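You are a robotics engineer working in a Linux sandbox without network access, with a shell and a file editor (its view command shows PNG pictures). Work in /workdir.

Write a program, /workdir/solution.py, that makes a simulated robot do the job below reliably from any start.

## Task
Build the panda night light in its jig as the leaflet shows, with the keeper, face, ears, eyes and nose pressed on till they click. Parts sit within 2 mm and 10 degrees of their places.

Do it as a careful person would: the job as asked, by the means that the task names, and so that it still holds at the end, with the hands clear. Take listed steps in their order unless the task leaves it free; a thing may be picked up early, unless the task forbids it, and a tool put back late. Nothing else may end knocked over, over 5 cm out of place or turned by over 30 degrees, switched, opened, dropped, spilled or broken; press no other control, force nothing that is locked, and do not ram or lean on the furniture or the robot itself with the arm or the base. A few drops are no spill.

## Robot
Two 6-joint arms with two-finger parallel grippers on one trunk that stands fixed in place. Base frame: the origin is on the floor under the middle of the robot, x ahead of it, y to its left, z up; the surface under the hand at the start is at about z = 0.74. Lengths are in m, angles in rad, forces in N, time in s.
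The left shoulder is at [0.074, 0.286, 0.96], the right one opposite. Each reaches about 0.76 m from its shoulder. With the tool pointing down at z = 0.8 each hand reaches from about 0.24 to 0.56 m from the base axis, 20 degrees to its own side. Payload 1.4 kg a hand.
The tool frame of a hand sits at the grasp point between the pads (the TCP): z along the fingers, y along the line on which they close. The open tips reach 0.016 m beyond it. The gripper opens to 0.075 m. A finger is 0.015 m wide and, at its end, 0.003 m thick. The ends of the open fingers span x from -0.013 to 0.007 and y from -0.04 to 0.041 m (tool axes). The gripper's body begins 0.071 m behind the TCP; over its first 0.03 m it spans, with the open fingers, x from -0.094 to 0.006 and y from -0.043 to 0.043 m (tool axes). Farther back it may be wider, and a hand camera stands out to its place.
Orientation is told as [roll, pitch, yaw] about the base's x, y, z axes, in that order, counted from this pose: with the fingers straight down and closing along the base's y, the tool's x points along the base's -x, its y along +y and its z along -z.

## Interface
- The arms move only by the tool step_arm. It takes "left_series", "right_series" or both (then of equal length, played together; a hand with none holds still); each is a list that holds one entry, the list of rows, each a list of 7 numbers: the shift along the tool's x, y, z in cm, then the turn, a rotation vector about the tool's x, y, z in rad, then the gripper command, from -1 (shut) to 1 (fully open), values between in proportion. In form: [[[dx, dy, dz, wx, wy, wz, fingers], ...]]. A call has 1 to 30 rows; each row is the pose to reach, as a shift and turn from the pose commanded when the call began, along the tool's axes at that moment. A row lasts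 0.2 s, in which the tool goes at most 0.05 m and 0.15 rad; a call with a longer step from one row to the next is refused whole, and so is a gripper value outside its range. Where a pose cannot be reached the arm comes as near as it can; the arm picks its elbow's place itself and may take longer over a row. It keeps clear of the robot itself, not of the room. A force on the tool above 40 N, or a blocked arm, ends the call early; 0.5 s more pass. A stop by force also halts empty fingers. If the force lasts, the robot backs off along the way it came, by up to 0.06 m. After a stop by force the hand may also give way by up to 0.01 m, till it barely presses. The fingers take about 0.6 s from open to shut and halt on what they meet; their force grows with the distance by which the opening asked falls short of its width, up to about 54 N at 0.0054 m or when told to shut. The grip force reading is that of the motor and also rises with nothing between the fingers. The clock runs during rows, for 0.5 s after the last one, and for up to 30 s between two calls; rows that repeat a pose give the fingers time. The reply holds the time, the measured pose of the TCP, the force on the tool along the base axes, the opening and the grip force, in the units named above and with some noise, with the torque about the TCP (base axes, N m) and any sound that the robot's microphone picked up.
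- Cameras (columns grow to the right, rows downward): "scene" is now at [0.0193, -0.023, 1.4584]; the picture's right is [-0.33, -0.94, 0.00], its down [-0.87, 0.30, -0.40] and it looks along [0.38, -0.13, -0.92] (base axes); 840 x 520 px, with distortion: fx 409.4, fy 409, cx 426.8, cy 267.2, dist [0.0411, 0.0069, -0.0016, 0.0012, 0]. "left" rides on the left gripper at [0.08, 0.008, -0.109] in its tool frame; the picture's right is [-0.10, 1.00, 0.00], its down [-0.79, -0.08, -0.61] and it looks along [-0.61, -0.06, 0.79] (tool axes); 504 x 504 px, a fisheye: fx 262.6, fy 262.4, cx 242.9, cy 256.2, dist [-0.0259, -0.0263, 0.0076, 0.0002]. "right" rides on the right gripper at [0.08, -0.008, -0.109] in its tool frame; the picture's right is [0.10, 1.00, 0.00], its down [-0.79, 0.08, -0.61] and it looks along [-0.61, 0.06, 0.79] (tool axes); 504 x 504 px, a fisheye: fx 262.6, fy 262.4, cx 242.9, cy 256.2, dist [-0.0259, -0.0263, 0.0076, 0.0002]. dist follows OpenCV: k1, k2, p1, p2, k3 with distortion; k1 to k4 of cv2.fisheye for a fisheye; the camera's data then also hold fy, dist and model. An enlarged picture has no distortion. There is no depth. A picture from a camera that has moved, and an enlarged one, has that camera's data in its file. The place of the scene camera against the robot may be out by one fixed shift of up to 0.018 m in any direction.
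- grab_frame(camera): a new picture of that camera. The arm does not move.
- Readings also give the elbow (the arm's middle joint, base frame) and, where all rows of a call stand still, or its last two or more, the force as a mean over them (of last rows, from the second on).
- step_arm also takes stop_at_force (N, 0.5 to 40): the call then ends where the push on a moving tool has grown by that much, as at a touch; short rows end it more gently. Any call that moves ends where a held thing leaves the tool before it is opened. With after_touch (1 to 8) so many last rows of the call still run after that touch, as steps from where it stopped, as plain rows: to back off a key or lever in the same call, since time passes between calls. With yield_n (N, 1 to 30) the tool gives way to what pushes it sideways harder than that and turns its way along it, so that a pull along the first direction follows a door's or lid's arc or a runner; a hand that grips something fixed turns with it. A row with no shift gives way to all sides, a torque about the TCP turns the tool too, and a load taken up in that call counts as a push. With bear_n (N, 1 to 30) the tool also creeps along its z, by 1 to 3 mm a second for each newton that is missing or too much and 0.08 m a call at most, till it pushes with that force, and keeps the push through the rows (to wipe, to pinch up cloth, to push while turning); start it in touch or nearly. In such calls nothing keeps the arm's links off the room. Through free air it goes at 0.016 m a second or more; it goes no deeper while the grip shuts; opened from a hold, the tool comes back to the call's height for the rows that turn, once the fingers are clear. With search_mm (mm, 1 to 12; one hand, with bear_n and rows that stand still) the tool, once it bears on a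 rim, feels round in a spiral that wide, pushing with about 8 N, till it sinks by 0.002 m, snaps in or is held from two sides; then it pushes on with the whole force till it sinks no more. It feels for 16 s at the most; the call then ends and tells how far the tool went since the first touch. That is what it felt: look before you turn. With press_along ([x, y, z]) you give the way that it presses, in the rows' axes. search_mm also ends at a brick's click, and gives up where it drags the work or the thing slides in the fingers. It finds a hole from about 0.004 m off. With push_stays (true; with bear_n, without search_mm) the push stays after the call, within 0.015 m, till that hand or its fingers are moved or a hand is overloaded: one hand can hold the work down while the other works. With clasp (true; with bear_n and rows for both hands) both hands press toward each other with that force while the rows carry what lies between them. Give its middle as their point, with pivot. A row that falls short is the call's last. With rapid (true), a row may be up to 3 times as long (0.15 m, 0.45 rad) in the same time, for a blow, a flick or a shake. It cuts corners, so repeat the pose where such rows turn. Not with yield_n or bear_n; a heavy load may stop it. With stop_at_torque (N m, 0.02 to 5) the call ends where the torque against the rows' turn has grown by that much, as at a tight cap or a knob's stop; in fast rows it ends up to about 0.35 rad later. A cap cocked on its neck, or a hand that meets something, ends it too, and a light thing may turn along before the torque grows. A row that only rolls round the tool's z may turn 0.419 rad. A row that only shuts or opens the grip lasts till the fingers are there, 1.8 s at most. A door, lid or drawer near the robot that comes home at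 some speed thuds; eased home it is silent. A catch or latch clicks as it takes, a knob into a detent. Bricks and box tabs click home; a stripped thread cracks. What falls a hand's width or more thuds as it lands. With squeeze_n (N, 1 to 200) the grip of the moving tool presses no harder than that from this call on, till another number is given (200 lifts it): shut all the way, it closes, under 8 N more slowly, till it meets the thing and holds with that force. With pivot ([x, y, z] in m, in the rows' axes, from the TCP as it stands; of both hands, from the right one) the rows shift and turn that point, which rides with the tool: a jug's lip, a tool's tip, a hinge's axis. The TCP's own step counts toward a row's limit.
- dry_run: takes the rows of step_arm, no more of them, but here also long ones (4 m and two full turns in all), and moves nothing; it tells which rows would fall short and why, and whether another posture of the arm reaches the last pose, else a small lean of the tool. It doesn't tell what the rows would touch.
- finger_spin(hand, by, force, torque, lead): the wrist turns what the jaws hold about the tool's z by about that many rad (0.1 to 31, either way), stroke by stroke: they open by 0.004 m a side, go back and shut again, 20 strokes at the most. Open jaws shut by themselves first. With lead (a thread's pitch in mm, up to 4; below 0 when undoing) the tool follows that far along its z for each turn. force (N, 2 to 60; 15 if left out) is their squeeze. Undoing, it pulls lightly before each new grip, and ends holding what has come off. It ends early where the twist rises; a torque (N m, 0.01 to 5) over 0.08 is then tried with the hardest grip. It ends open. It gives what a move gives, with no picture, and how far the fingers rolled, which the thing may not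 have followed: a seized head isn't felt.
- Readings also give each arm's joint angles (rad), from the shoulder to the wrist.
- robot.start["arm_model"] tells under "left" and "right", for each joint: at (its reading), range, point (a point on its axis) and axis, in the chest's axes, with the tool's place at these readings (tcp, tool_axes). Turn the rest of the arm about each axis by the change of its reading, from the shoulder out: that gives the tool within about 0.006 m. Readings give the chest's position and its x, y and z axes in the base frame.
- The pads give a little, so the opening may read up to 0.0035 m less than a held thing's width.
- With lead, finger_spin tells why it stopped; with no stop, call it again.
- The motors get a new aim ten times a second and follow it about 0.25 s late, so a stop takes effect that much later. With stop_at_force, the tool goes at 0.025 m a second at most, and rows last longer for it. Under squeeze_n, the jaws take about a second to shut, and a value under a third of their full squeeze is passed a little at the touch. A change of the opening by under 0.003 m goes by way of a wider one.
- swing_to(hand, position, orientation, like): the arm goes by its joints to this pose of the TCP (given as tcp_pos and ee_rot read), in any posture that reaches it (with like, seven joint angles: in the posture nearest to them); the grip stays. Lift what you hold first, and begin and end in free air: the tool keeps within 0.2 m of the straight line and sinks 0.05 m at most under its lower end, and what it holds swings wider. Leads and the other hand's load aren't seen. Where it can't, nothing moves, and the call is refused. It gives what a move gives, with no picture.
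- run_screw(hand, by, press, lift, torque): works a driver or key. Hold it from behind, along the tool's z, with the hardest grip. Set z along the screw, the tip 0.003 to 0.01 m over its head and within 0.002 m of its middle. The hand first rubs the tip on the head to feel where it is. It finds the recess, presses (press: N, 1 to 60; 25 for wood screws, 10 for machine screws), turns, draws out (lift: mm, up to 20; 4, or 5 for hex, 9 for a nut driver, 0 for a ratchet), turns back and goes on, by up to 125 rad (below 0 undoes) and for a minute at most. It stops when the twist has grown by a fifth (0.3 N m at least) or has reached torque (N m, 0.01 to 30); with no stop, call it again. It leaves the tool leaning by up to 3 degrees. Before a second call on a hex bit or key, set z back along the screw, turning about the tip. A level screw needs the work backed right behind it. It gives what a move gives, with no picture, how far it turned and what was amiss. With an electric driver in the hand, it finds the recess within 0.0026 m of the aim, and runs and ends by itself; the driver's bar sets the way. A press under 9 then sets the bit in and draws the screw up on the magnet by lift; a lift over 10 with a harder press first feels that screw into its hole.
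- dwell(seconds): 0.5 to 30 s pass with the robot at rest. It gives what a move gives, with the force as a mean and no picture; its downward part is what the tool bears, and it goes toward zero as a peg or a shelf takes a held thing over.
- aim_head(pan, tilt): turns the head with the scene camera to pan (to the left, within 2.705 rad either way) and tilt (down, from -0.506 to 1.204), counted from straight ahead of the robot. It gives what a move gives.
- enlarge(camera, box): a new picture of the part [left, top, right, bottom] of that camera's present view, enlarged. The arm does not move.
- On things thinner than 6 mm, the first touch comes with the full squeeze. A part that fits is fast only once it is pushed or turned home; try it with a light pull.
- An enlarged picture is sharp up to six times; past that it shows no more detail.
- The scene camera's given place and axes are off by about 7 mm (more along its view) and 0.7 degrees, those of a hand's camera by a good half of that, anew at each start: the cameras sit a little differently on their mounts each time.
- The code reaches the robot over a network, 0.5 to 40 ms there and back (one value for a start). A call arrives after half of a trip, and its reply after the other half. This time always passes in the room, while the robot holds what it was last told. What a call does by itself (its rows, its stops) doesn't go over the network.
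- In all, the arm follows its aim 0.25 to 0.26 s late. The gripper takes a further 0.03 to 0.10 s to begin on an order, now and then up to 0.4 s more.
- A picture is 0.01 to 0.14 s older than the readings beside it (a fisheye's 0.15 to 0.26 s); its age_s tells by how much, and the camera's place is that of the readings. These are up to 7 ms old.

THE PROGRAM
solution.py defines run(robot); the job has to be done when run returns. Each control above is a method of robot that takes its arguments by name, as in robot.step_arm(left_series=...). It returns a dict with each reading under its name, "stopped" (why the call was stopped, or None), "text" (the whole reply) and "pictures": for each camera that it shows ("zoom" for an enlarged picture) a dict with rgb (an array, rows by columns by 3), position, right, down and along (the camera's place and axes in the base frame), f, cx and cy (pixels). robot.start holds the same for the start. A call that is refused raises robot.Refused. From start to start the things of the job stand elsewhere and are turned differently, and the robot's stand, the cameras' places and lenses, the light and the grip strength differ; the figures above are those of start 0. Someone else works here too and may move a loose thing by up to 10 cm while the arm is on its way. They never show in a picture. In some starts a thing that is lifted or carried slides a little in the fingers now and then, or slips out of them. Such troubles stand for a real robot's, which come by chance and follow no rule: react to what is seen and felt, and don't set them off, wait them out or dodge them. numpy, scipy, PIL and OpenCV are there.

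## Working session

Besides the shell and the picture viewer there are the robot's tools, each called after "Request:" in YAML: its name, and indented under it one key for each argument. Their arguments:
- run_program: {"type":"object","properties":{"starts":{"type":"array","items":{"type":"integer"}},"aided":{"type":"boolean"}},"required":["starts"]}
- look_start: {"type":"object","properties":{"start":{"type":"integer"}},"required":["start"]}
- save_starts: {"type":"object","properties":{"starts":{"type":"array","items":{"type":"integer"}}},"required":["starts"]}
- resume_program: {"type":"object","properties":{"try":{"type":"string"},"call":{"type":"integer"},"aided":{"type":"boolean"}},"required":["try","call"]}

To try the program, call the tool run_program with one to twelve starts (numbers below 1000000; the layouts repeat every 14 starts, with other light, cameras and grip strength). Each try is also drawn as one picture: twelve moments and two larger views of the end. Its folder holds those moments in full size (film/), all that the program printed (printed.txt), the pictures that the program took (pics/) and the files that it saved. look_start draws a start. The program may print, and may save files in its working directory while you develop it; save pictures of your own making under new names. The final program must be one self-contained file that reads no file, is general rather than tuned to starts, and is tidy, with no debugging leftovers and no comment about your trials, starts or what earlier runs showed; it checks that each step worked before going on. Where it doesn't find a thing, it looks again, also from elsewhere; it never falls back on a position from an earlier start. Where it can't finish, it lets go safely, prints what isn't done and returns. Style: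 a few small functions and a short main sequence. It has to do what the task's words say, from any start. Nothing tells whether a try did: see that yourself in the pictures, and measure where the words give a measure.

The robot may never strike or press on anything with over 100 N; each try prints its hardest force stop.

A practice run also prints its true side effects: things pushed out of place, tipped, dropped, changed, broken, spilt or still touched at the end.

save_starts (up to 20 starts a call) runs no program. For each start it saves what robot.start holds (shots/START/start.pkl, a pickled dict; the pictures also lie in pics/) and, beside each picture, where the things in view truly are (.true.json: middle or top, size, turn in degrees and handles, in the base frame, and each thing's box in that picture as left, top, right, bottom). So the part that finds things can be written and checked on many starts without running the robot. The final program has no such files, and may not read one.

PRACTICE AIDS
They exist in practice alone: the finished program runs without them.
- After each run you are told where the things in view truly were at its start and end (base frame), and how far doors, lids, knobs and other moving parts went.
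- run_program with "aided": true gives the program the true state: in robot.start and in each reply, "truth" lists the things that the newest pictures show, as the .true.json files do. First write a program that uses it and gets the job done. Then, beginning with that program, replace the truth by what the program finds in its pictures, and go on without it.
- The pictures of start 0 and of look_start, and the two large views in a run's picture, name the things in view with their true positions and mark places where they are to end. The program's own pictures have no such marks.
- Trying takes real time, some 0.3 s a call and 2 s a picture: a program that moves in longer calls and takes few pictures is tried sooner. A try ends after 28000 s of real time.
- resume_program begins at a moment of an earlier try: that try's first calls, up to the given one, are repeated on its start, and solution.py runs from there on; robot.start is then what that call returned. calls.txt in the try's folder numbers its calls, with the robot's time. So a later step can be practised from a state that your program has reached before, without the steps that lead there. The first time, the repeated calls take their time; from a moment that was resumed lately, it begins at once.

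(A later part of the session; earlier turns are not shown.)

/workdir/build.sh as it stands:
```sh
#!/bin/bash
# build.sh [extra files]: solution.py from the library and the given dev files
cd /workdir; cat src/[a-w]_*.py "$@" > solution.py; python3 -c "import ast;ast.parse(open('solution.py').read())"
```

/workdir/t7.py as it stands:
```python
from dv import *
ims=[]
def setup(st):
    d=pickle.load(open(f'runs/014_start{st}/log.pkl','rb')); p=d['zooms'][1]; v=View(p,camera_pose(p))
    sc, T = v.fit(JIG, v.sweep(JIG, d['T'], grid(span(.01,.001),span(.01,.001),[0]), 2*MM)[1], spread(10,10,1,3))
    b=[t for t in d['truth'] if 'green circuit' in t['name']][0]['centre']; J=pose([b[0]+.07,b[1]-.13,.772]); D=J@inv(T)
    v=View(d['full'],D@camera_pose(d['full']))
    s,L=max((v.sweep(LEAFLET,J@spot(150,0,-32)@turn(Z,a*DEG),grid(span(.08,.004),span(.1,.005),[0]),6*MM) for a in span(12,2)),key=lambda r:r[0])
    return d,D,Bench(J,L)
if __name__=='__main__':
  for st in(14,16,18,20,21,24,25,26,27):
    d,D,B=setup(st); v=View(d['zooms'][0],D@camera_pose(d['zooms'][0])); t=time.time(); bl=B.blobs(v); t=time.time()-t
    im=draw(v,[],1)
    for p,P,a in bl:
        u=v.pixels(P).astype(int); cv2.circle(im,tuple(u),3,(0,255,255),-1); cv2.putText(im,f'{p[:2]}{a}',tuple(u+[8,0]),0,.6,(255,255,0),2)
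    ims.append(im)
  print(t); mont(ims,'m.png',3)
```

```bash
cd /workdir; cat src/f_plan.py src/g_job.py
```

```text
# ---------------------------------------------------------------- planning

Move = namedtuple("Move", "cost arm part hand width end final")


def pose_costs(bench, arm, poses, gaps, target, skip=None, wish=3):
    """How ill each pose of the hand suits: limits of the arm, things in the way, lean, and a blocked view."""
    T, gaps = poses.reshape(-1, 4, 4), np.broadcast_to(gaps, poses.shape[:-2]).ravel()
    lean = np.arccos(np.clip(-T[:, 2, 2], -1, 1))
    costs, i = np.full(len(T), np.inf), np.flatnonzero((lean < 60 * DEG) & (abs(T[:, 2, 1]) < 0.6))
    if len(i):
        room = np.minimum(arm.joints(T[i])[1], arm.joints(lifted(T[i], 30 * MM))[1])
        i, room = i[room > 0.03], room[room > 0.03]
    if len(i):
        clear = bench.clearance(hand_at(T[i], gaps[i]), BALLS[:, 3], skip, wish)
        sight = unit(carry(T[i], arm.mount[:3, 3]) - target)[:, None] * np.geomspace(0.012, 0.13, 12)[:, None]
        blocked = bench.clearance(target + sight, 0, skip, 1) < 0
        cost = ((np.maximum(0.25 - room, 0) / 0.1) ** 2 + (2.5 - 2.5 * clear / wish) ** 2 + (lean[i] / 0.5) ** 2
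                + 5 * blocked)
        costs[i] = np.where(clear > -wish / 4, cost, np.inf)
    return costs.reshape(poses.shape[:-2])


def vantage(bench, arms, point, away, seen=(), slant=48):
    """An arm and a pose of its hand to see a point slantwise, from a side it was not yet seen from."""
    yaw, pitch, roll = grid(span(179, 15), np.arange(-15, 46, 7.5), (-20, 0, 20)).T * DEG
    T = pose(point) @ turn(Z, yaw) @ turn(-Y, pitch) @ turn(X, roll) @ pose(R=DOWN) @ pose((-0.008, 0, -away))
    sight = unit(carry(T, arms[0].mount[:3, 3]) - point)
    taste = ((np.arccos(sight[:, 2]) - slant * DEG) / (12 * DEG)) ** 2
    for eye in seen:
        taste += 12 * np.exp(-(norm(sight - unit(eye - point), axis=1) / 0.55) ** 2)
    costs = np.array([pose_costs(bench, arm, T, 0.075, point, point, wish=14) + taste for arm in arms])
    if np.isinf(costs.min()):
        raise Trouble("no pose to look from")
    a, i = np.unravel_index(costs.argmin(), costs.shape)
    return arms[a], T[i]


def hold_costs(bench, arm, kind, poses, usable, play, skip):
    """For each of a part's grasps, the best hand pose among poses of the part, and its cost."""
    hands = poses[:, None] @ kind.grasps[usable]
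    middle = carry(poses, kind.shape.middle + Z * 2 * MM).mean(0)
    costs = pose_costs(bench, arm, hands, kind.widths[usable] + play, middle, skip)
    return costs.min(0), hands[costs.argmin(0), np.arange(len(usable))], poses[costs.argmin(0)]


def free_places(bench, kind, skip):
    """A few places on the mat with the most room round them."""
    points = carry(bench.jig, grid(np.arange(-105, 40, 10), span(190, 10), [MAT]) * MM)
    local = carry(inv(bench.jig), points) / MM
    others = [p for p in bench.loose if beside(p, carry(inv(bench.jig), skip) / MM) > 3]
    room = np.min([beside(p, local) - (p[5] - MAT) / 3 for p in FITTINGS[1:] + others + [bench.plate]], 0)
    places = []
    for _ in range(3):
        if room.max() > kind.shape.radius / MM:
            places.append(points[room.argmax()])
            room[norm(points - places[-1], axis=1) < 0.06] = 0
    return places


def resting(bench, kind, place, rest):
    """Poses of a part that rests at a place in one way, turned all round."""
    level = pose(-place) @ bench.dropped(kind.shape, pose(place - carry(rest, kind.shape.middle) * [1, 1, 0]) @ rest)
    halves = kind.spins[::max(1, len(kind.spins) // 2)]
    return (pose(place) @ turn(Z, span(179, 20) * DEG)[:, None] @ level @ halves).reshape(-1, 4, 4)


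def plan_drop(bench, arm, kind, held, width):
    """Where to lay down what a hand holds."""
    away = carry(bench.jig, Z)
    ends = np.concatenate([resting(bench, kind, place, rest)
                           for place in free_places(bench, kind, away) for rest in kind.rests])
    costs = pose_costs(bench, arm, ends @ inv(held), width + 4 * MM, ends[:, :3, 3].mean(0)) - 3 * ends[:, 2, 2]
    return Move(costs.min(), arm, None, None, width, ends[costs.argmin()], False)


def plan_move(bench, arms, kind, T, seat, failed=()):
    """How to take a part: (arm, hand pose, width, where it goes). That is its seat if one grasp serves both
    ends, else a free place where it lies more nearly upright."""
    skip, options = carry(T, kind.shape.middle), []
    lowest = (hand_at(kind.grasps, kind.widths)[..., 2] - BALLS[:, 3] * MM).min(1)
    picks = {}
    for arm in arms:
        every = np.arange(len(kind.grasps))
        costs, hands, parts = hold_costs(bench, arm, kind, T @ kind.spins, every, 5 * MM, skip)
        for hand in failed:
            costs = costs + 4 * np.exp(-4 * norm(hands[:, :3, :3] - hand[:3, :3], axis=(1, 2)) ** 2)
        picks[arm] = costs + 8 * (1 - kind.holds) ** 2, hands, parts

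    def consider(arm, ends, fit, extra):
        costs, hands, parts = picks[arm]
        usable = np.flatnonzero(np.isfinite(costs) & fit)
        if len(usable):
            there, _, end = hold_costs(bench, arm, kind, ends, usable, 3 * MM, skip)
            k = (costs[usable] + there).argmin()
            i = usable[k]
            options.append(Move(costs[i] + there[k] + extra, arm, parts[i], hands[i], kind.widths[i], end[k], not extra))

    for arm in arms:
        consider(arm, seat @ kind.spins, lowest > kind.foot + 0.7 * MM, 0)
    if min([o[0] for o in options], default=np.inf) > 9:
        tilt = np.arccos(np.clip(T[2, 2], -1, 1))
        for place in free_places(bench, kind, skip):
            for rest in kind.rests:
                gain = tilt - np.arccos(np.clip(rest[2, 2], -1, 1))
                for arm in arms if gain > -10 * DEG else ():
                    extra = 4 + 6 * (tilt - gain) + 25 * (gain < 15 * DEG)
                    consider(arm, resting(bench, kind, place, rest), True, extra)
    if np.isinf(min([o[0] for o in options], default=np.inf)):
        raise Trouble(f"no way to take the {kind.name}")
    return min(options, key=lambda o: o[0])


def route(bench, arm, q, load=0):
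    """Waypoints to joint angles that keep the hand, and what it holds, clear of things."""
    ends, best = (arm.tool(arm.aim), arm.tool(q)), (-np.inf, [])
    for lift in (0, 0.015, 0.03, 0.05, 0.08, 0.12, 0.17):
        top = max(T[2, 3] for T in ends)
        raised = [arm.joints(pose(Z * min(lift + top - T[2, 3], 2 * lift)) @ T)[0] for T in ends]
        T = np.array([arm.tool(p) for p in np.linspace(*raised, 25)])
        balls = np.concatenate([hand_at(T, arm.opening), carry(T, Z * 0.014)[:, None]], 1)
        clear = bench.clearance(balls, np.r_[BALLS[:, 3], load / MM], most=13)
        margin = (clear - np.minimum(13, 5 + 200 * np.minimum(*(norm(T[:, :3, 3] - E[:3, 3], axis=1)
                                                                 for E in ends)))).min()
        best = max(best, (margin, raised + [q]), key=lambda b: b[0])
        if margin >= 0:
            break
    return best[1]


# ---------------------------------------------------------------- looking round

LOOKOUTS = [(-150, -20), (60, -30), (-150, -220), (-150, 170), (40, -220), (60, 190), (-60, -90), (-60, 70)]


class Job:
    def __init__(self, robot):
        self.robot, self.arms = robot, [Arm(robot, side) for side in ("left", "right")]
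        self.held = None
        for arm in self.arms:
            arm.swing(self.home(arm))
        self.find_bench()
        self.survey()
        for arm in self.arms:
            self.calibrate(arm)

    def home(self, arm):
        return arm.chain.inverse(pose((0.2, 0.4 if arm.side == "left" else -0.4, 1.02), DOWN))[0]

    def travel(self, arm, q, load=0):
        """Moves an arm clear of things, once the other one is out of its way."""
        for other in self.arms:
            if other is not arm and norm(other.aim - self.home(other)) > 0.01:
                self.follow(other, self.home(other))
        self.follow(arm, q, load)

    def follow(self, arm, q, load=0):
        arm.play(np.repeat(route(self.bench, arm, q, load), 2, axis=0), 0.025 if load else 0.04)

    def park(self):
        for arm in self.arms:
            if norm(arm.aim - self.home(arm)) > 0.01:
                self.follow(arm, self.home(arm))
                arm.swing(self.home(arm))

    def scene(self, point, radius):
        picture = enlarge(self.robot, "scene", self.lens, carry(inv(self.eye), point), radius)
        return View(picture, self.eye)

    def find_bench(self):
        """Finds the jig and the leaflet; from here on, the jig sets the frame in which all is placed."""
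        for pan in (0, 0.3, -0.3):
            self.robot.aim_head(pan=pan, tilt=0.98)
            self.lens = self.robot.grab_frame(camera="scene")["pictures"]["scene"]
            self.eye = camera_pose(self.lens)
            whole, shifts = View(self.lens, self.eye), grid(span(0.22, 0.004), span(0.28, 0.004), [0])
            T = max((whole.sweep(JIG, pose((0.44, 0, 0.772)) @ turn(Z, a * DEG), shifts, 4 * MM)
                     for a in span(24, 12)), key=lambda s: s[0])[1]
            view = self.scene(T[:3, 3], 0.08)
            T = view.sweep(JIG, T, view.around(T, 10 * MM, 24 * MM, MM), 2 * MM)[1]
            share, T = view.fit(JIG, T, spread(10, 15, 1, 6), reaches=(3, 3, 2, 2, 1.4, 1, 0.7, 0.5, 0.5))
            if share > 0.5:
                break
        else:
            raise Trouble("the jig is not to be seen")
        jig = pose(T[:3, 3]) @ turn(Z, rotvec(T[:3, :3])[2])
        self.eye = whole.camera = jig @ inv(T) @ self.eye
        shifts = grid(span(0.08, 0.004), span(0.1, 0.005), [0])
        leaflet = max((whole.sweep(LEAFLET, jig @ spot(150, 0, TABLE) @ turn(Z, a * DEG), shifts, 6 * MM)
                       for a in span(12, 2)), key=lambda s: s[0])[1]
        self.bench = Bench(jig, leaflet)
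        say('jig', share, mm(diff(T, np.eye(4))))

    def calibrate(self, arm):
        """Finds the fingertips in the hand's camera, then learns the arm's errors from views of the jig."""
        jig, seen, good = self.bench.jig, [], 0
        for k in range(8):
            T = vantage(self.bench, [arm], carry(jig, Z * 0.01), 0.085 if good < 2 else 0.06, seen)[1]
            self.travel(arm, arm.joints(T)[0])
            if not good:
                self.find_fingers(arm)
            view, wide = arm.look(jig[:3, 3], 0.07 if good else 0.095), 1 if good > 1 else 2.5
            seen.append(view.camera[:3, 3])
            T = max((view.sweep(JIG, jig @ turn(Z, a * DEG), view.around(jig, 14 * MM * wide, 10 * MM * wide, 1.5 * MM),
                                2.5 * MM) for a in span(2 * wide, 4)), key=lambda s: s[0])[1]
            share, T = view.fit(JIG, T, spread(20, 20, 5, 5), reaches=(4, 3, 3, 2, 2, 1.4, 1, 0.7, 0.5, 0.35, 0.25))
            say('cal', arm.side, round(share, 2), mm(diff(T, jig)))
            if share > 0.5:
                arm.learn(T, jig)
                good += 1
            if good == 5:
                break
        else:
            raise Trouble(f"the {arm.side} hand's camera does not find the jig")
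        q = arm.chain.inverse(pose((0.22, 0, 0.85), DOWN))[0]
        self.bench.place_plate(diff(arm.tool(q), arm.chain.forward(q)[0])[:3])
        say(arm.error * 1e3, self.bench.plate)

    def find_fingers(self, arm):
        view = View(arm.look(carry(arm.tool(), Z * 0.008), 0.058).picture, arm.mount)
        tips, T = fingers(arm.gap, FINGER[:5]), np.eye(4)
        T = view.sweep(tips, T, view.around(T, 11 * MM, 12 * MM, 0.6 * MM), 0.8 * MM)[1]
        share, T = view.fit(tips, T, spread(5, 5, 0.01, 0.01), reaches=(1, 0.7, 0.5, 0.35, 0.25))
        say('fingers', share, T[:3, 3] / MM); show('fingers', view, [(tips, T)])
        if share > 0.5:
            arm.mount = pose(-T[:3, 3]) @ arm.mount

    def survey(self):
        """Clears the view and lists the loose parts that the head's camera sees."""
        self.park()
        self.bench.loose = []
        return self.sightings(self.scene(carry(self.bench.jig, np.array([-10, -20, MAT]) * MM), 0.21))

    def scan(self, place):
        """Lists more loose parts, which a hand's camera sees round a place."""
        point = carry(self.bench.jig, np.array([*place, MAT]) * MM)
        arm, T = vantage(self.bench, self.arms, point, 0.11, slant=25)
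        arm.opening = 0.075
        self.travel(arm, arm.joints(T)[0])
        view = arm.look(point, 0.17)
        show('scan', view, [(JIG, self.bench.jig)])
        return self.sightings(view)

    def sightings(self, view):
        """Notes the parts in a view that are not known yet; returns them as (paint, place, area)."""
        bench, found = self.bench, []
        for paint, point, area in sorted(bench.blobs(view), key=lambda b: b[2]):
            local = carry(inv(bench.jig), point) / MM
            if any(beside(p, local) < 3 for p in bench.loose):
                continue
            if paint == "pink" and area < 60:
                if FACES not in [kind for kind, _ in bench.built]:
                    match, T = bench.identify(view, FACES, point, 0.032)
                    if match > 0.45:
                        found.append(("white", carry(T, FACE.middle), FACES.area))
                        bench.loose.append(bench.prism(FACES, T))
            elif area > 25:
                top = (bench.ground(point)[0] - bench.jig[2, 3]) / MM + {"gold": 9, "green": 12}.get(paint, 17)
                found.append((paint, point, area))
                bench.loose.append((*local[:2], *[np.sqrt(area / np.pi)] * 3, top, 0))
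        say('seen', *[f"{p}{(carry(inv(bench.jig), q)[:2] / MM).round().astype(int).tolist()}{a}" for p, q, a in found])
        return found

    def inspect(self, kind, point):
        """The pose of a part of this kind near a point, or None if there is none."""
        bench, seen, best = self.bench, [], (0.4, None)
        for _ in range(2):
            arm, T = vantage(bench, self.arms, point, 0.04 + kind.shape.radius * 0.6, seen)
            arm.opening = 0.075
            self.travel(arm, arm.joints(T)[0])
            view = arm.look(point, kind.shape.radius + 0.022)
            seen.append(view.camera[:3, 3])
            fits = {k: bench.identify(view, k, point, 0.014) for k in ([EARS, EYES] if kind.paint == "black" else [kind])}
            winner = max(fits, key=lambda k: fits[k][0])
            match, T = fits[winner]
            say('inspect', arm.side, winner.name, np.array([f[0] for f in fits.values()]), (inv(bench.jig) @ T)[:3, 3] / MM, 'tilt', round(np.arccos(T[2, 2] * .99999) / DEG)); show('inspect', view, [(winner.shape, T, bench.covers())])
            if match > 0.5:
                return T if winner is kind else None
            if winner is kind and match > best[0]:
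                best = match, T
        return best[1]

    def find(self, kind):
        """Looks for a part with the head's camera, then with the hands' cameras from all round."""
        for place in [None, *LOOKOUTS]:
            found = [s for s in (self.scan(place) if place else self.survey()) if s[0] == kind.paint]
            for _, point, _ in sorted(found, key=lambda s: abs(np.log(s[2] / kind.area))):
                T = self.inspect(kind, point)
                if T is not None:
                    return T
        raise Trouble(f"the {kind.name} is not to be found")

    # ------------------------------------------------------------ handling

    def pick(self, kind, move):
        """Takes a part; returns its pose in the hand."""
        bench, arm, T, hand = self.bench, move.arm, move.part, move.hand
        middle = carry(T, kind.shape.middle)
        gaps = np.minimum(move.width + np.array([16, 12, 9, 7, 5]) * MM, 0.075)
        clear = bench.clearance(hand_at(np.array([hand] * 5), gaps), BALLS[:, 3], middle)
        arm.opening = gaps[np.argmax(np.minimum(clear, (gaps - move.width) / 2 / MM))]
        above = carry(T, kind.shape.corners)[:, 2].max() - carry(hand, Z * 0.016)[2] + 7 * MM
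        arm.prepare(hand)
        self.travel(arm, arm.joints(lifted(hand, above + STROKE))[0])
        arm.hover(lifted(hand, above), 1.2 * MM)
        view = arm.look(middle, kind.shape.radius + 0.016)
        near = view.sweep(kind.shape, T, view.around(T, 7 * MM, 0, 0.7 * MM), MM, bench.covers(), kind.paint)[1]
        match, now = bench.refine(view, kind, near, bench.covers())
        say('  pick', round(match, 2), mm(diff(now, T)), arm.opening); show('pick', view, [(kind.shape, now, bench.covers())])
        if match < 0.35 or norm(diff(now, T)[3:]) > 12 * DEG:
            raise Trouble(f"the {kind.name} is not where it was")
        hand = now @ inv(T) @ hand
        for _ in range(4):
            left = arm.descend(hand, free=False)
            if norm(left[:3]) < 1.8 * MM:
                break
            arm.rise(above)
            arm.descend(lifted(hand, above))
        else:
            raise Trouble(f"the fingers do not get round the {kind.name}")
        held = inv(hand) @ now
        held[[0, 2], 3] = (inv(arm.tool()) @ now)[[0, 2], 3]
        arm.play([arm.q])
        arm.grip(0, squeeze_n=30)
        self.held = kind, held
        arm.rise(0.025)
        say('  gap', arm.gap, move.width, arm.reply[arm.side + '_gripper_force'])
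        self.check_grip(move)
        return held

    def check_grip(self, move):
        if not -4 * MM < move.arm.gap - move.width < 2 * MM:
            raise Trouble("the part is not firmly between the fingers")

    def sight(self, move, kind, held):
        """Looks at the held part over the work: its pose in the hand, its seat, and the way to the camera."""
        bench, arm = self.bench, move.arm
        self.check_grip(move)
        view = arm.look((move.end[:3, 3] + carry(bench.jig, Z * 0.02)) / 2, 0.06 if kind is FACES else 0.05)
        tool, covers = arm.tool(), [(built.shape, T) for built, T in bench.built]
        close = View(view.picture, arm.mount, [(fingers(arm.gap + MM, FINGER), np.eye(4))])
        give = np.array([0.8 * MM, 0.5 * MM, 0.8 * MM, 0.7 * DEG, 3 * DEG, 0.7 * DEG])
        T = close.sweep(kind.shape, held, close.around(held, 4 * MM, 0, 0.3 * MM), 0.6 * MM, paint=kind.paint)[1]
        grasped, new = close.fit(kind.shape, T, give, held, reaches=(1, 0.7, 0.5, 0.35, 0.25, 0.2))
        covers.append((kind.shape, tool @ new))
        T = view.sweep(JIG, bench.jig, view.around(bench.jig, 7 * MM, 0, 0.7 * MM), 1.2 * MM, covers)[1]
        share, jig = view.fit(JIG, T, spread(3, 3, 1, 1), covers=covers)
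        shape, place, covers = (FACE, FACE_SEAT, covers[-1:]) if kind in (EYES, NOSES) else (SHELL, np.eye(4), covers)
        share2, T = view.fit(shape, jig @ place, spread(1, 0.5, 0.3, 1), covers=covers, reaches=(1, 0.7, 0.5, 0.35, 0.25))
        seat = T @ inv(place) @ inv(bench.jig) @ move.end
        say('  sight', np.array([grasped, share, share2]), 'held', mm(diff(new, held)), 'seat', mm(diff(seat, move.end))[:3], 'part', mm(diff(tool @ new, seat)), arm.reply[arm.side + '_contact_force'][2])
        show('sight', view, [(kind.shape, tool @ new), (shape, T, covers)])
        if share < 0.3:
            raise Trouble("the jig is not to be seen from the hand")
        return new, seat, unit(view.camera[:3, 3] - (tool @ new)[:3, 3])

    def touch(self, move, kind, held):
        """Looks at a part that touches the work: how far its tip is from the mouth of its seat, and the way to the camera."""
        now, seat, ray = self.sight(move, kind, held)
        tip = Z * kind.shape.corners[:, 2].min()
        return carry(move.arm.tool() @ now, tip) - carry(seat, tip + Z * kind.entry), ray / ray[2]

    def insert(self, kind, move, held):
        """Sets the held part into its seat; after a miss, what the touch showed corrects the aim."""
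        arm, seat, shift = move.arm, move.end, np.zeros(3)

        def hand(height):
            return pose(shift + Z * (kind.entry + height)) @ seat @ inv(held)

        arm.prepare(hand(0))
        self.travel(arm, arm.joints(hand(0.006 + STROKE))[0], kind.shape.radius + 4 * MM)
        arm.clicks = 0
        for k in range(12):
            if k % 4 == 0:
                arm.hover(hand(0.006), MM)
                held, seat, _ = self.sight(move, kind, held)
                self.held = kind, held
            left = arm.descend(hand(0), free=False, beyond=min(kind.entry + MM, 7 * MM))
            if kind is BLADES and left[2] > -3.5 * MM:
                arm.slide(hand(-kind.entry - 3 * MM))
            miss, ray = self.touch(move, kind, held)
            if -3 * MM < miss[2] < -0.8 * MM and kind is not BLADES and not arm.clicks:
                arm.press(8, 13)
                miss, ray = self.touch(move, kind, held)
            say('  PECK', k, 'left', left[:3] / MM, 'miss', miss / MM, 'shift', shift / MM)
            if arm.clicks or miss[2] < -3 * MM:
                arm.press(*((10, 15, 20, 25) if kind.push > 5 else (8,)))
                self.sight(move, kind, held)
                return self.release(move)
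            depth = np.clip(miss[2], -2 * MM, 2 * MM)
            shift = (shift - (miss - ray * depth) * (0.8 if k == 0 else 0.5)) * [1, 1, 0] + Z * depth
            arm.rise(0.008 - miss[2])
        raise Trouble(f"the {kind.name} does not go in")

    def thumb(self, kind, move):
        """Presses a part that stands in its seat home with the shut fingers."""
        arm = move.arm
        arm.grip(0)
        tips = carry(pose(R=arm.tool()[:3, :3]), fingers(0, FINGER[:5]).corners)
        top = carry(move.end, Z * kind.shape.corners[:, 2].max())
        hand = pose(top - tips[tips[:, 2] < tips[:, 2].min() + MM].mean(0), arm.tool()[:3, :3])
        arm.prepare(hand)
        arm.hover(lifted(hand, 0.008), MM)
        arm.descend(lifted(hand, 0.002), free=False, beyond=0.004)
        arm.press(10, 15, 20, 25, 30)
        arm.rise(0.025)

    def release(self, move):
        arm = move.arm
        arm.play([arm.q] * 2)
        arm.grip(min(move.width + 3.5 * MM, 0.075))
        self.held = None
        arm.rise(0.025)

    def set_down(self, kind, move, held):
        arm, hand = move.arm, move.end @ inv(held)
        arm.prepare(hand)
        self.travel(arm, arm.joints(lifted(hand, 0.007 + STROKE))[0], kind.shape.radius + 4 * MM)
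        arm.hover(lifted(hand, 0.007), 1.2 * MM)
        self.check_grip(move)
        arm.descend(lifted(hand, -0.002), free=False)
        self.release(move)

    def recover(self, move):
        """After a trouble: lays down what the hand still holds, and lifts the hand clear."""
        arm = move.arm
        arm.rise(0.025)
        if self.held and arm.gap > 0.001:
            kind, held = self.held
            self.set_down(kind, plan_drop(self.bench, arm, kind, held, arm.gap + MM), held)
        self.held = None

    def install(self, kind, place):
        """Brings a part to its seat, by way of the mat where it has to be turned upright."""
        T, failed = None, []
        for _ in range(8):
            move = None
            try:
                T = self.find(kind) if T is None else T
                move = plan_move(self.bench, self.arms, kind, T, self.bench.jig @ place, failed)
                say('PLAN', kind.name, round(move.cost, 1), move.arm.side, move.final, 'lean', np.arccos(-.99999 * np.array([move.hand[2, 2], (move.end @ inv(move.part) @ move.hand)[2, 2]])) / DEG, 'grip', (inv(move.hand) @ move.part)[:3, 3] / MM, move.width, 'endtilt', round(np.arccos(move.end[2, 2] * .99999) / DEG), 't', move.arm.reply['time'])
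                held = self.pick(kind, move)
                if move.final:
                    self.insert(kind, move, held)
                    if kind.push > 5 and not move.arm.clicks:
                        self.thumb(kind, move)
                    say('DONE', kind.name, move.arm.clicks, move.arm.reply['time'])
                    return self.bench.built.append((kind, move.end))
                self.set_down(kind, move, held)
                T = self.inspect(kind, carry(move.end, kind.shape.middle))
            except Trouble as trouble:
                say('TROUBLE', trouble)
                T = None
                if move:
                    failed.append(move.hand)
                    self.recover(move)
                if len(failed) > 2 or not move: raise
        raise Trouble(f"the {kind.name} is not in")
```

```bash
cd /workdir; cat src/y_main.py src/z_dev.py src/x_run.py; cat t10.py; time python3 t10.py 2>&1 | tail -30
```

```text
def run(robot):
    job = Job(robot)
    for kind, place in STEPS:
        job.install(kind, place)
import pickle, time, traceback
np.set_printoptions(precision=2, suppress=True, linewidth=200)
LOG = []
def slim(r): return {a: b for a, b in r.items() if a not in ("pictures", "truth", "arm_model")}
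def mm(d): return np.r_[d[:3] / MM, d[3:] / DEG]
def draw(v, items, z=2, gain=1):
    im = cv2.resize(np.clip(v.image[..., ::-1] * float(gain), 0, 255).astype(np.uint8), None, fx=z, fy=z, interpolation=cv2.INTER_CUBIC)
    for k, it in enumerate(items):
        for p in v.edges(*it)[1]: cv2.circle(im, tuple(int(x) for x in ((p + .5) * z - .5) * 16), 16, [(0, 0, 255), (0, 255, 0), (255, 0, 255), (255, 255, 0)][k % 4], -1, cv2.LINE_AA, 4)
    return im

def say(*a): print(*a, flush=True)
def TRACE(arm):
    r = arm.reply
    for line in r['text'].split('\n'):
        if not line.startswith(('time', 'left_', 'right_', 'chest', 'head', 'truth')) and line.strip() and 'joints allow' not in line and 'so far' not in line and r['time'] > 0: say('   text', r['time'], line[:150])
SHOT = [0]
def show(tag, v, items):
    SHOT[0] += 1; name = f'v{SHOT[0]:03d}_{tag}'
    im = draw(v, items, 1.5, 1.2); cv2.putText(im, name, (4, 22), 0, .8, (0, 255, 255), 2); cv2.imwrite(name + '.jpg', im)
    pickle.dump((v.picture, v.camera, [it[1] for it in items]), open(name + '.pkl', 'wb'))
import sys, os
def run(robot):
    out = sys.stdout; sys.stdout = open('log.txt', 'w')
    try:
        job = Job(robot)
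        for k, (kind, place) in enumerate(STEPS[:NSTEP]):
            job.install(kind, place)
    except Exception:
        traceback.print_exc(file=sys.stdout); print(traceback.format_exc()[-300:], file=out)
NSTEP = 10
from t7 import *
for st in (14,16,18,20,21,24,25,26,27):
    d,D,B=setup(st); v=View(d['zooms'][0],D@camera_pose(d['zooms'][0]))
    tr=np.array([t['centre'] for t in d['truth'] if t['name'].endswith(('ear','eye'))])
    out=[]
    for paint,p,a in B.blobs(v):
        if paint!='black' or a<25: continue
        pts=p+grid(span(.005,.001),span(.005,.001),[0]); c=sample(v.image,v.pixels(pts)[None])[0]
        c=c[c.max(1)<68]; m=np.median(c,0) if len(c) else np.zeros(3)
        dd=norm((tr-p)[:,:2],axis=1).min()/MM
        out.append(f"{'T' if dd<16 else 'f'}{(carry(inv(B.jig),p)[:2]/MM).astype(int).tolist()}a{a} n{len(c)} g{m[1]:.0f} h{np.log((m[0]+10)/(m[1]+10))*100:.0f}")
    print(st,' | '.join(sorted(out)).replace(', ',','))
14 T[-103,0]a192 n83 g30 h6 | T[-86,-54]a275 n84 g29 h4 | T[52,144]a403 n121 g39 h4
16 T[-152,6]a225 n83 g36 h6 | T[-21,-182]a433 n121 g39 h5 | T[-27,-80]a512 n119 g38 h6 | T[14,-240]a350 n121 g28 h5
18 T[-153,29]a401 n121 g43 h4 | T[-89,70]a361 n121 g44 h4 | T[105,-68]a242 n93 g35 h5 | T[18,-226]a448 n78 g31 h5
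20 T[-112,-265]a332 n121 g32 h3 | T[-126,68]a205 n84 g42 h5 | T[-78,-3]a368 n121 g42 h4 | T[86,-73]a260 n89 g34 h3
21 T[-140,110]a292 n79 g38 h8 | T[-155,-132]a441 n121 g37 h5 | T[-50,-273]a216 n112 g36 h7 | T[-81,-4]a408 n121 g37 h6 | f[-4,27]a74 n48 g61 h5 | f[14,24]a120 n57 g56 h5
24 T[-10,-181]a432 n121 g36 h5 | T[-154,-123]a231 n83 g33 h5 | T[-82,-161]a440 n121 g38 h10 | T[73,43]a237 n78 g38 h6
25 T[-14,187]a366 n121 g35 h0 | T[-147,-80]a544 n121 g33 h2 | T[-149,-204]a297 n86 g29 h-1 | f[-84,-235]a562 n77 g54 h2 | f[175,-235]a75 n74 g34 h4 | f[3,-235]a411 n77 g46 h1
26 T[-158,-135]a222 n77 g40 h3 | T[-62,73]a353 n121 g47 h2 | T[-80,-166]a436 n121 g41 h2
27 T[-126,23]a390 n121 g49 h6 | T[-43,-271]a320 n89 g37 h10 | T[21,-262]a523 n121 g33 h6 | T[92,34]a222 n74 g48 h6
real	0m14.076s
user	0m11.854s
sys	0m0.825s
```

```bash
cd /workdir; ./build.sh src/z_dev.py src/x_run.py
```

```text
(no output)
```

Request:
run_program:
  starts: [5,9,8]
  aided: true

```text
start 5: the program ran to its end; ended at 478 s after 162 calls; force stops 0; side effects: none; picture: runs/022_start5/film.png
truly, at the start (base frame, m): green circuit board middle [0.365, 0.075, 0.766], turned -90.0 degrees; flat mains blade middle [0.445, 0.041, 0.766], turned -90.0 degrees; orange pin keeper middle [0.287, 0.139, 0.746], turned 95.0 degrees; white panda face middle [0.451, -0.164, 0.76], turned -105.0 degrees; black panda ear middle [0.273, -0.201, 0.748], turned 39.0 degrees; black panda ear middle [0.391, 0.139, 0.761], turned -179.0 degrees; panda eye middle [0.372, 0.023, 0.759], turned 180.0 degrees; panda eye middle [0.32, -0.204, 0.759], turned 38.0 degrees; pink panda nose middle [0.308, -0.248, 0.759], turned -148.0 degrees; night light back shell middle [0.441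, -0.055, 0.783], turned -90.0 degrees; night light work board middle [0.4, -0.055, 0.759], turned -90.0 degrees; round white bulb middle [0.357, 0.245, 0.791], turned -90.0 degrees; pink outlet face middle [0.39, -0.365, 0.758], turned -90.0 degrees; pink outlet face middle [0.327, -0.43, 0.758], turned -90.0 degrees; black shade ring middle [0.36, 0.345, 0.758], turned -90.0 degrees; enamel lamp shade middle [0.475, 0.265, 0.763], turned -90.0 degrees
truly, at the end (base frame, m): green circuit board middle [0.365, 0.075, 0.766], turned -90.0 degrees; flat mains blade middle [0.259, 0.0, 0.743], turned 159.0 degrees; flat mains blade middle [0.278, 0.011, 0.743], turned -92.0 degrees; orange pin keeper middle [0.287, 0.139, 0.746], turned 95.0 degrees; white panda face middle [0.451, -0.164, 0.76], turned -105.0 degrees; black panda ear middle [0.273, -0.201, 0.748], turned 39.0 degrees; black panda ear middle [0.391, 0.139, 0.761], turned -179.0 degrees; panda eye middle [0.372, 0.023, 0.759], turned 180.0 degrees; panda eye middle [0.32, -0.204, 0.759], turned 38.0 degrees; pink panda nose middle [0.308, -0.248, 0.759], turned -148.0 degrees; night light work board middle [0.4, -0.055, 0.759], turned -90.0 degrees; night light back shell middle [0.441, -0.074, 0.786], turned -89.0 degrees; round white bulb middle [0.357, 0.245, 0.791], turned -90.0 degrees; pink outlet face middle [0.327, -0.43, 0.758], turned -90.0 degrees; pink outlet face middle [0.39, -0.43, 0.758], turned -90.0 degrees; pink outlet face middle [0.39, -0.365, 0.758], turned -90.0 degrees
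  job.install(kind, place)
    ~~~~~~~~~~~^^^^^^^^^^^^^
  File "solution.py", line 1202, in install
    held = self.pick(kind, move)
  File "solution.py", line 1080, in pick
    raise Trouble(f"the fingers do not get round the {kind.name}")
<run_path>.Trouble: the fingers do not get round the blade

start 9: the program ran to its end; ended at 403 s after 149 calls; force stops 0; side effects: none; picture: runs/022_start9/film.png
truly, at the start (base frame, m): green circuit board middle [0.265, 0.125, 0.766], turned -90.0 degrees; flat mains blade middle [0.345, 0.129, 0.766], turned -90.0 degrees; flat mains blade middle [0.345, 0.091, 0.766], turned -90.0 degrees; orange pin keeper middle [0.391, 0.036, 0.758], turned 3.0 degrees; white panda face middle [0.214, -0.183, 0.76], turned 84.0 degrees; black panda ear middle [0.412, -0.088, 0.748], turned 127.0 degrees; black panda ear middle [0.338, -0.181, 0.761], turned -32.0 degrees; panda eye middle [0.364, -0.086, 0.759], turned 115.0 degrees; panda eye middle [0.205, 0.107, 0.759], turned 77.0 degrees; pink panda nose middle [0.282, -0.034, 0.759], turned 72.0 degrees; night light back shell middle [0.341, -0.005, 0.783], turned -90.0 degrees; night light work board middle [0.3, -0.005, 0.759], turned -90.0 degrees; round white bulb middle [0.257, 0.295, 0.791], turned -90.0 degrees; pink outlet face middle [0.29, -0.315, 0.758], turned -90.0 degrees; enamel lamp shade middle [0.375, 0.315, 0.763], turned -90.0 degrees; brass contact strip middle [0.35, -0.35, 0.761], turned -90.0 degrees
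truly, at the end (base frame, m): green circuit board middle [0.335, -0.005, 0.793], turned -89.0 degrees; orange pin keeper middle [0.335, -0.005, 0.781], turned -90.0 degrees; white panda face middle [0.214, -0.183, 0.76], turned 84.0 degrees; black panda ear middle [0.412, -0.088, 0.748], turned 127.0 degrees; black panda ear middle [0.338, -0.181, 0.761], turned -32.0 degrees; panda eye middle [0.364, -0.086, 0.759], turned 115.0 degrees; panda eye middle [0.205, 0.107, 0.759], turned 77.0 degrees; pink panda nose middle [0.282, -0.034, 0.759], turned 72.0 degrees; pink outlet face middle [0.29, -0.315, 0.758], turned -90.0 degrees; night light work board middle [0.3, -0.005, 0.759], turned -90.0 degrees; night light back shell middle [0.34, -0.005, 0.783], turned -89.0 degrees; pink outlet face middle [0.227, -0.38, 0.758], turned -90.0 degrees; brass contact strip middle [0.35, -0.35, 0.761], turned -90.0 degrees; pink outlet face middle [0.29, -0.38, 0.758], turned -90.0 degrees; brass contact strip middle [0.39, -0.35, 0.761], turned -90.0 degrees; upper block shell middle [0.243, -0.555, 0.759], turned -90.0 degrees
    ~~~~~~~~~~~^^^^^^^^^^^^^
  File "solution.py", line 1200, in install
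    move = plan_move(self.bench, self.arms, kind, T, self.bench.jig @ place, failed)
  File "solution.py", line 870, in plan_move
    raise Trouble(f"no way to take the {kind.name}")
<run_path>.Trouble: no way to take the face

start 8: the program ran to its end; ended at 419 s after 129 calls; force stops 0; side effects: none; picture: runs/022_start8/film.png
truly, at the start (base frame, m): green circuit board middle [0.315, 0.075, 0.766], turned -90.0 degrees; flat mains blade middle [0.395, 0.079, 0.766], turned -90.0 degrees; flat mains blade middle [0.395, 0.041, 0.766], turned -90.0 degrees; orange pin keeper middle [0.471, 0.157, 0.746], turned 12.0 degrees; white panda face middle [0.292, -0.022, 0.76], turned -143.0 degrees; black panda ear middle [0.239, -0.272, 0.748], turned -32.0 degrees; black panda ear middle [0.417, -0.174, 0.761], turned -66.0 degrees; panda eye middle [0.368, -0.237, 0.759], turned -60.0 degrees; panda eye middle [0.463, -0.06, 0.747], turned -104.0 degrees; pink panda nose middle [0.416, 0.139, 0.759], turned -49.0 degrees; black shade ring middle [0.31, 0.345, 0.758], turned -90.0 degrees; night light back shell middle [0.391, -0.055, 0.783], turned -90.0 degrees; shaded lamp work board middle [0.375, 0.46, 0.757], turned -90.0 degrees; night light work board middle [0.35, -0.055, 0.759], turned -90.0 degrees; lamp plinth middle [0.425, 0.46, 0.769], turned -90.0 degrees; round white bulb middle [0.307, 0.245, 0.791], turned -90.0 degrees
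truly, at the end (base frame, m): green circuit board middle [0.315, 0.075, 0.766], turned -90.0 degrees; flat mains blade middle [0.386, -0.049, 0.77], turned -90.0 degrees; flat mains blade middle [0.418, -0.198, 0.755], turned 90.0 degrees; orange pin keeper middle [0.471, 0.157, 0.746], turned 12.0 degrees; white panda face middle [0.292, -0.022, 0.76], turned -143.0 degrees; black panda ear middle [0.239, -0.272, 0.748], turned -32.0 degrees; black panda ear middle [0.417, -0.174, 0.761], turned -66.0 degrees; panda eye middle [0.419, -0.255, 0.76], turned -111.0 degrees; panda eye middle [0.463, -0.06, 0.747], turned -104.0 degrees; pink panda nose middle [0.416, 0.139, 0.759], turned -49.0 degrees; night light back shell middle [0.391, -0.055, 0.783], turned -90.0 degrees; night light work board middle [0.35, -0.055, 0.759], turned -90.0 degrees; night light leaflet middle [0.636, -0.031, 0.873], turned -88.0 degrees; black shade ring middle [0.31, 0.345, 0.758], turned -90.0 degrees; round white bulb middle [0.307, 0.245, 0.791], turned -90.0 degrees; pink outlet face middle [0.34, -0.365, 0.758], turned -90.0 degrees
ne 1248, in run
    job.install(kind, place)
    ~~~~~~~~~~~^^^^^^^^^^^^^
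  File "solution.py", line 1202, in install
    held = self.pick(kind, move)
  File "solution.py", line 1071, in pick
    raise Trouble(f"the {kind.name} is not where it was")
<run_path>.Trouble: the blade is not where it was
```

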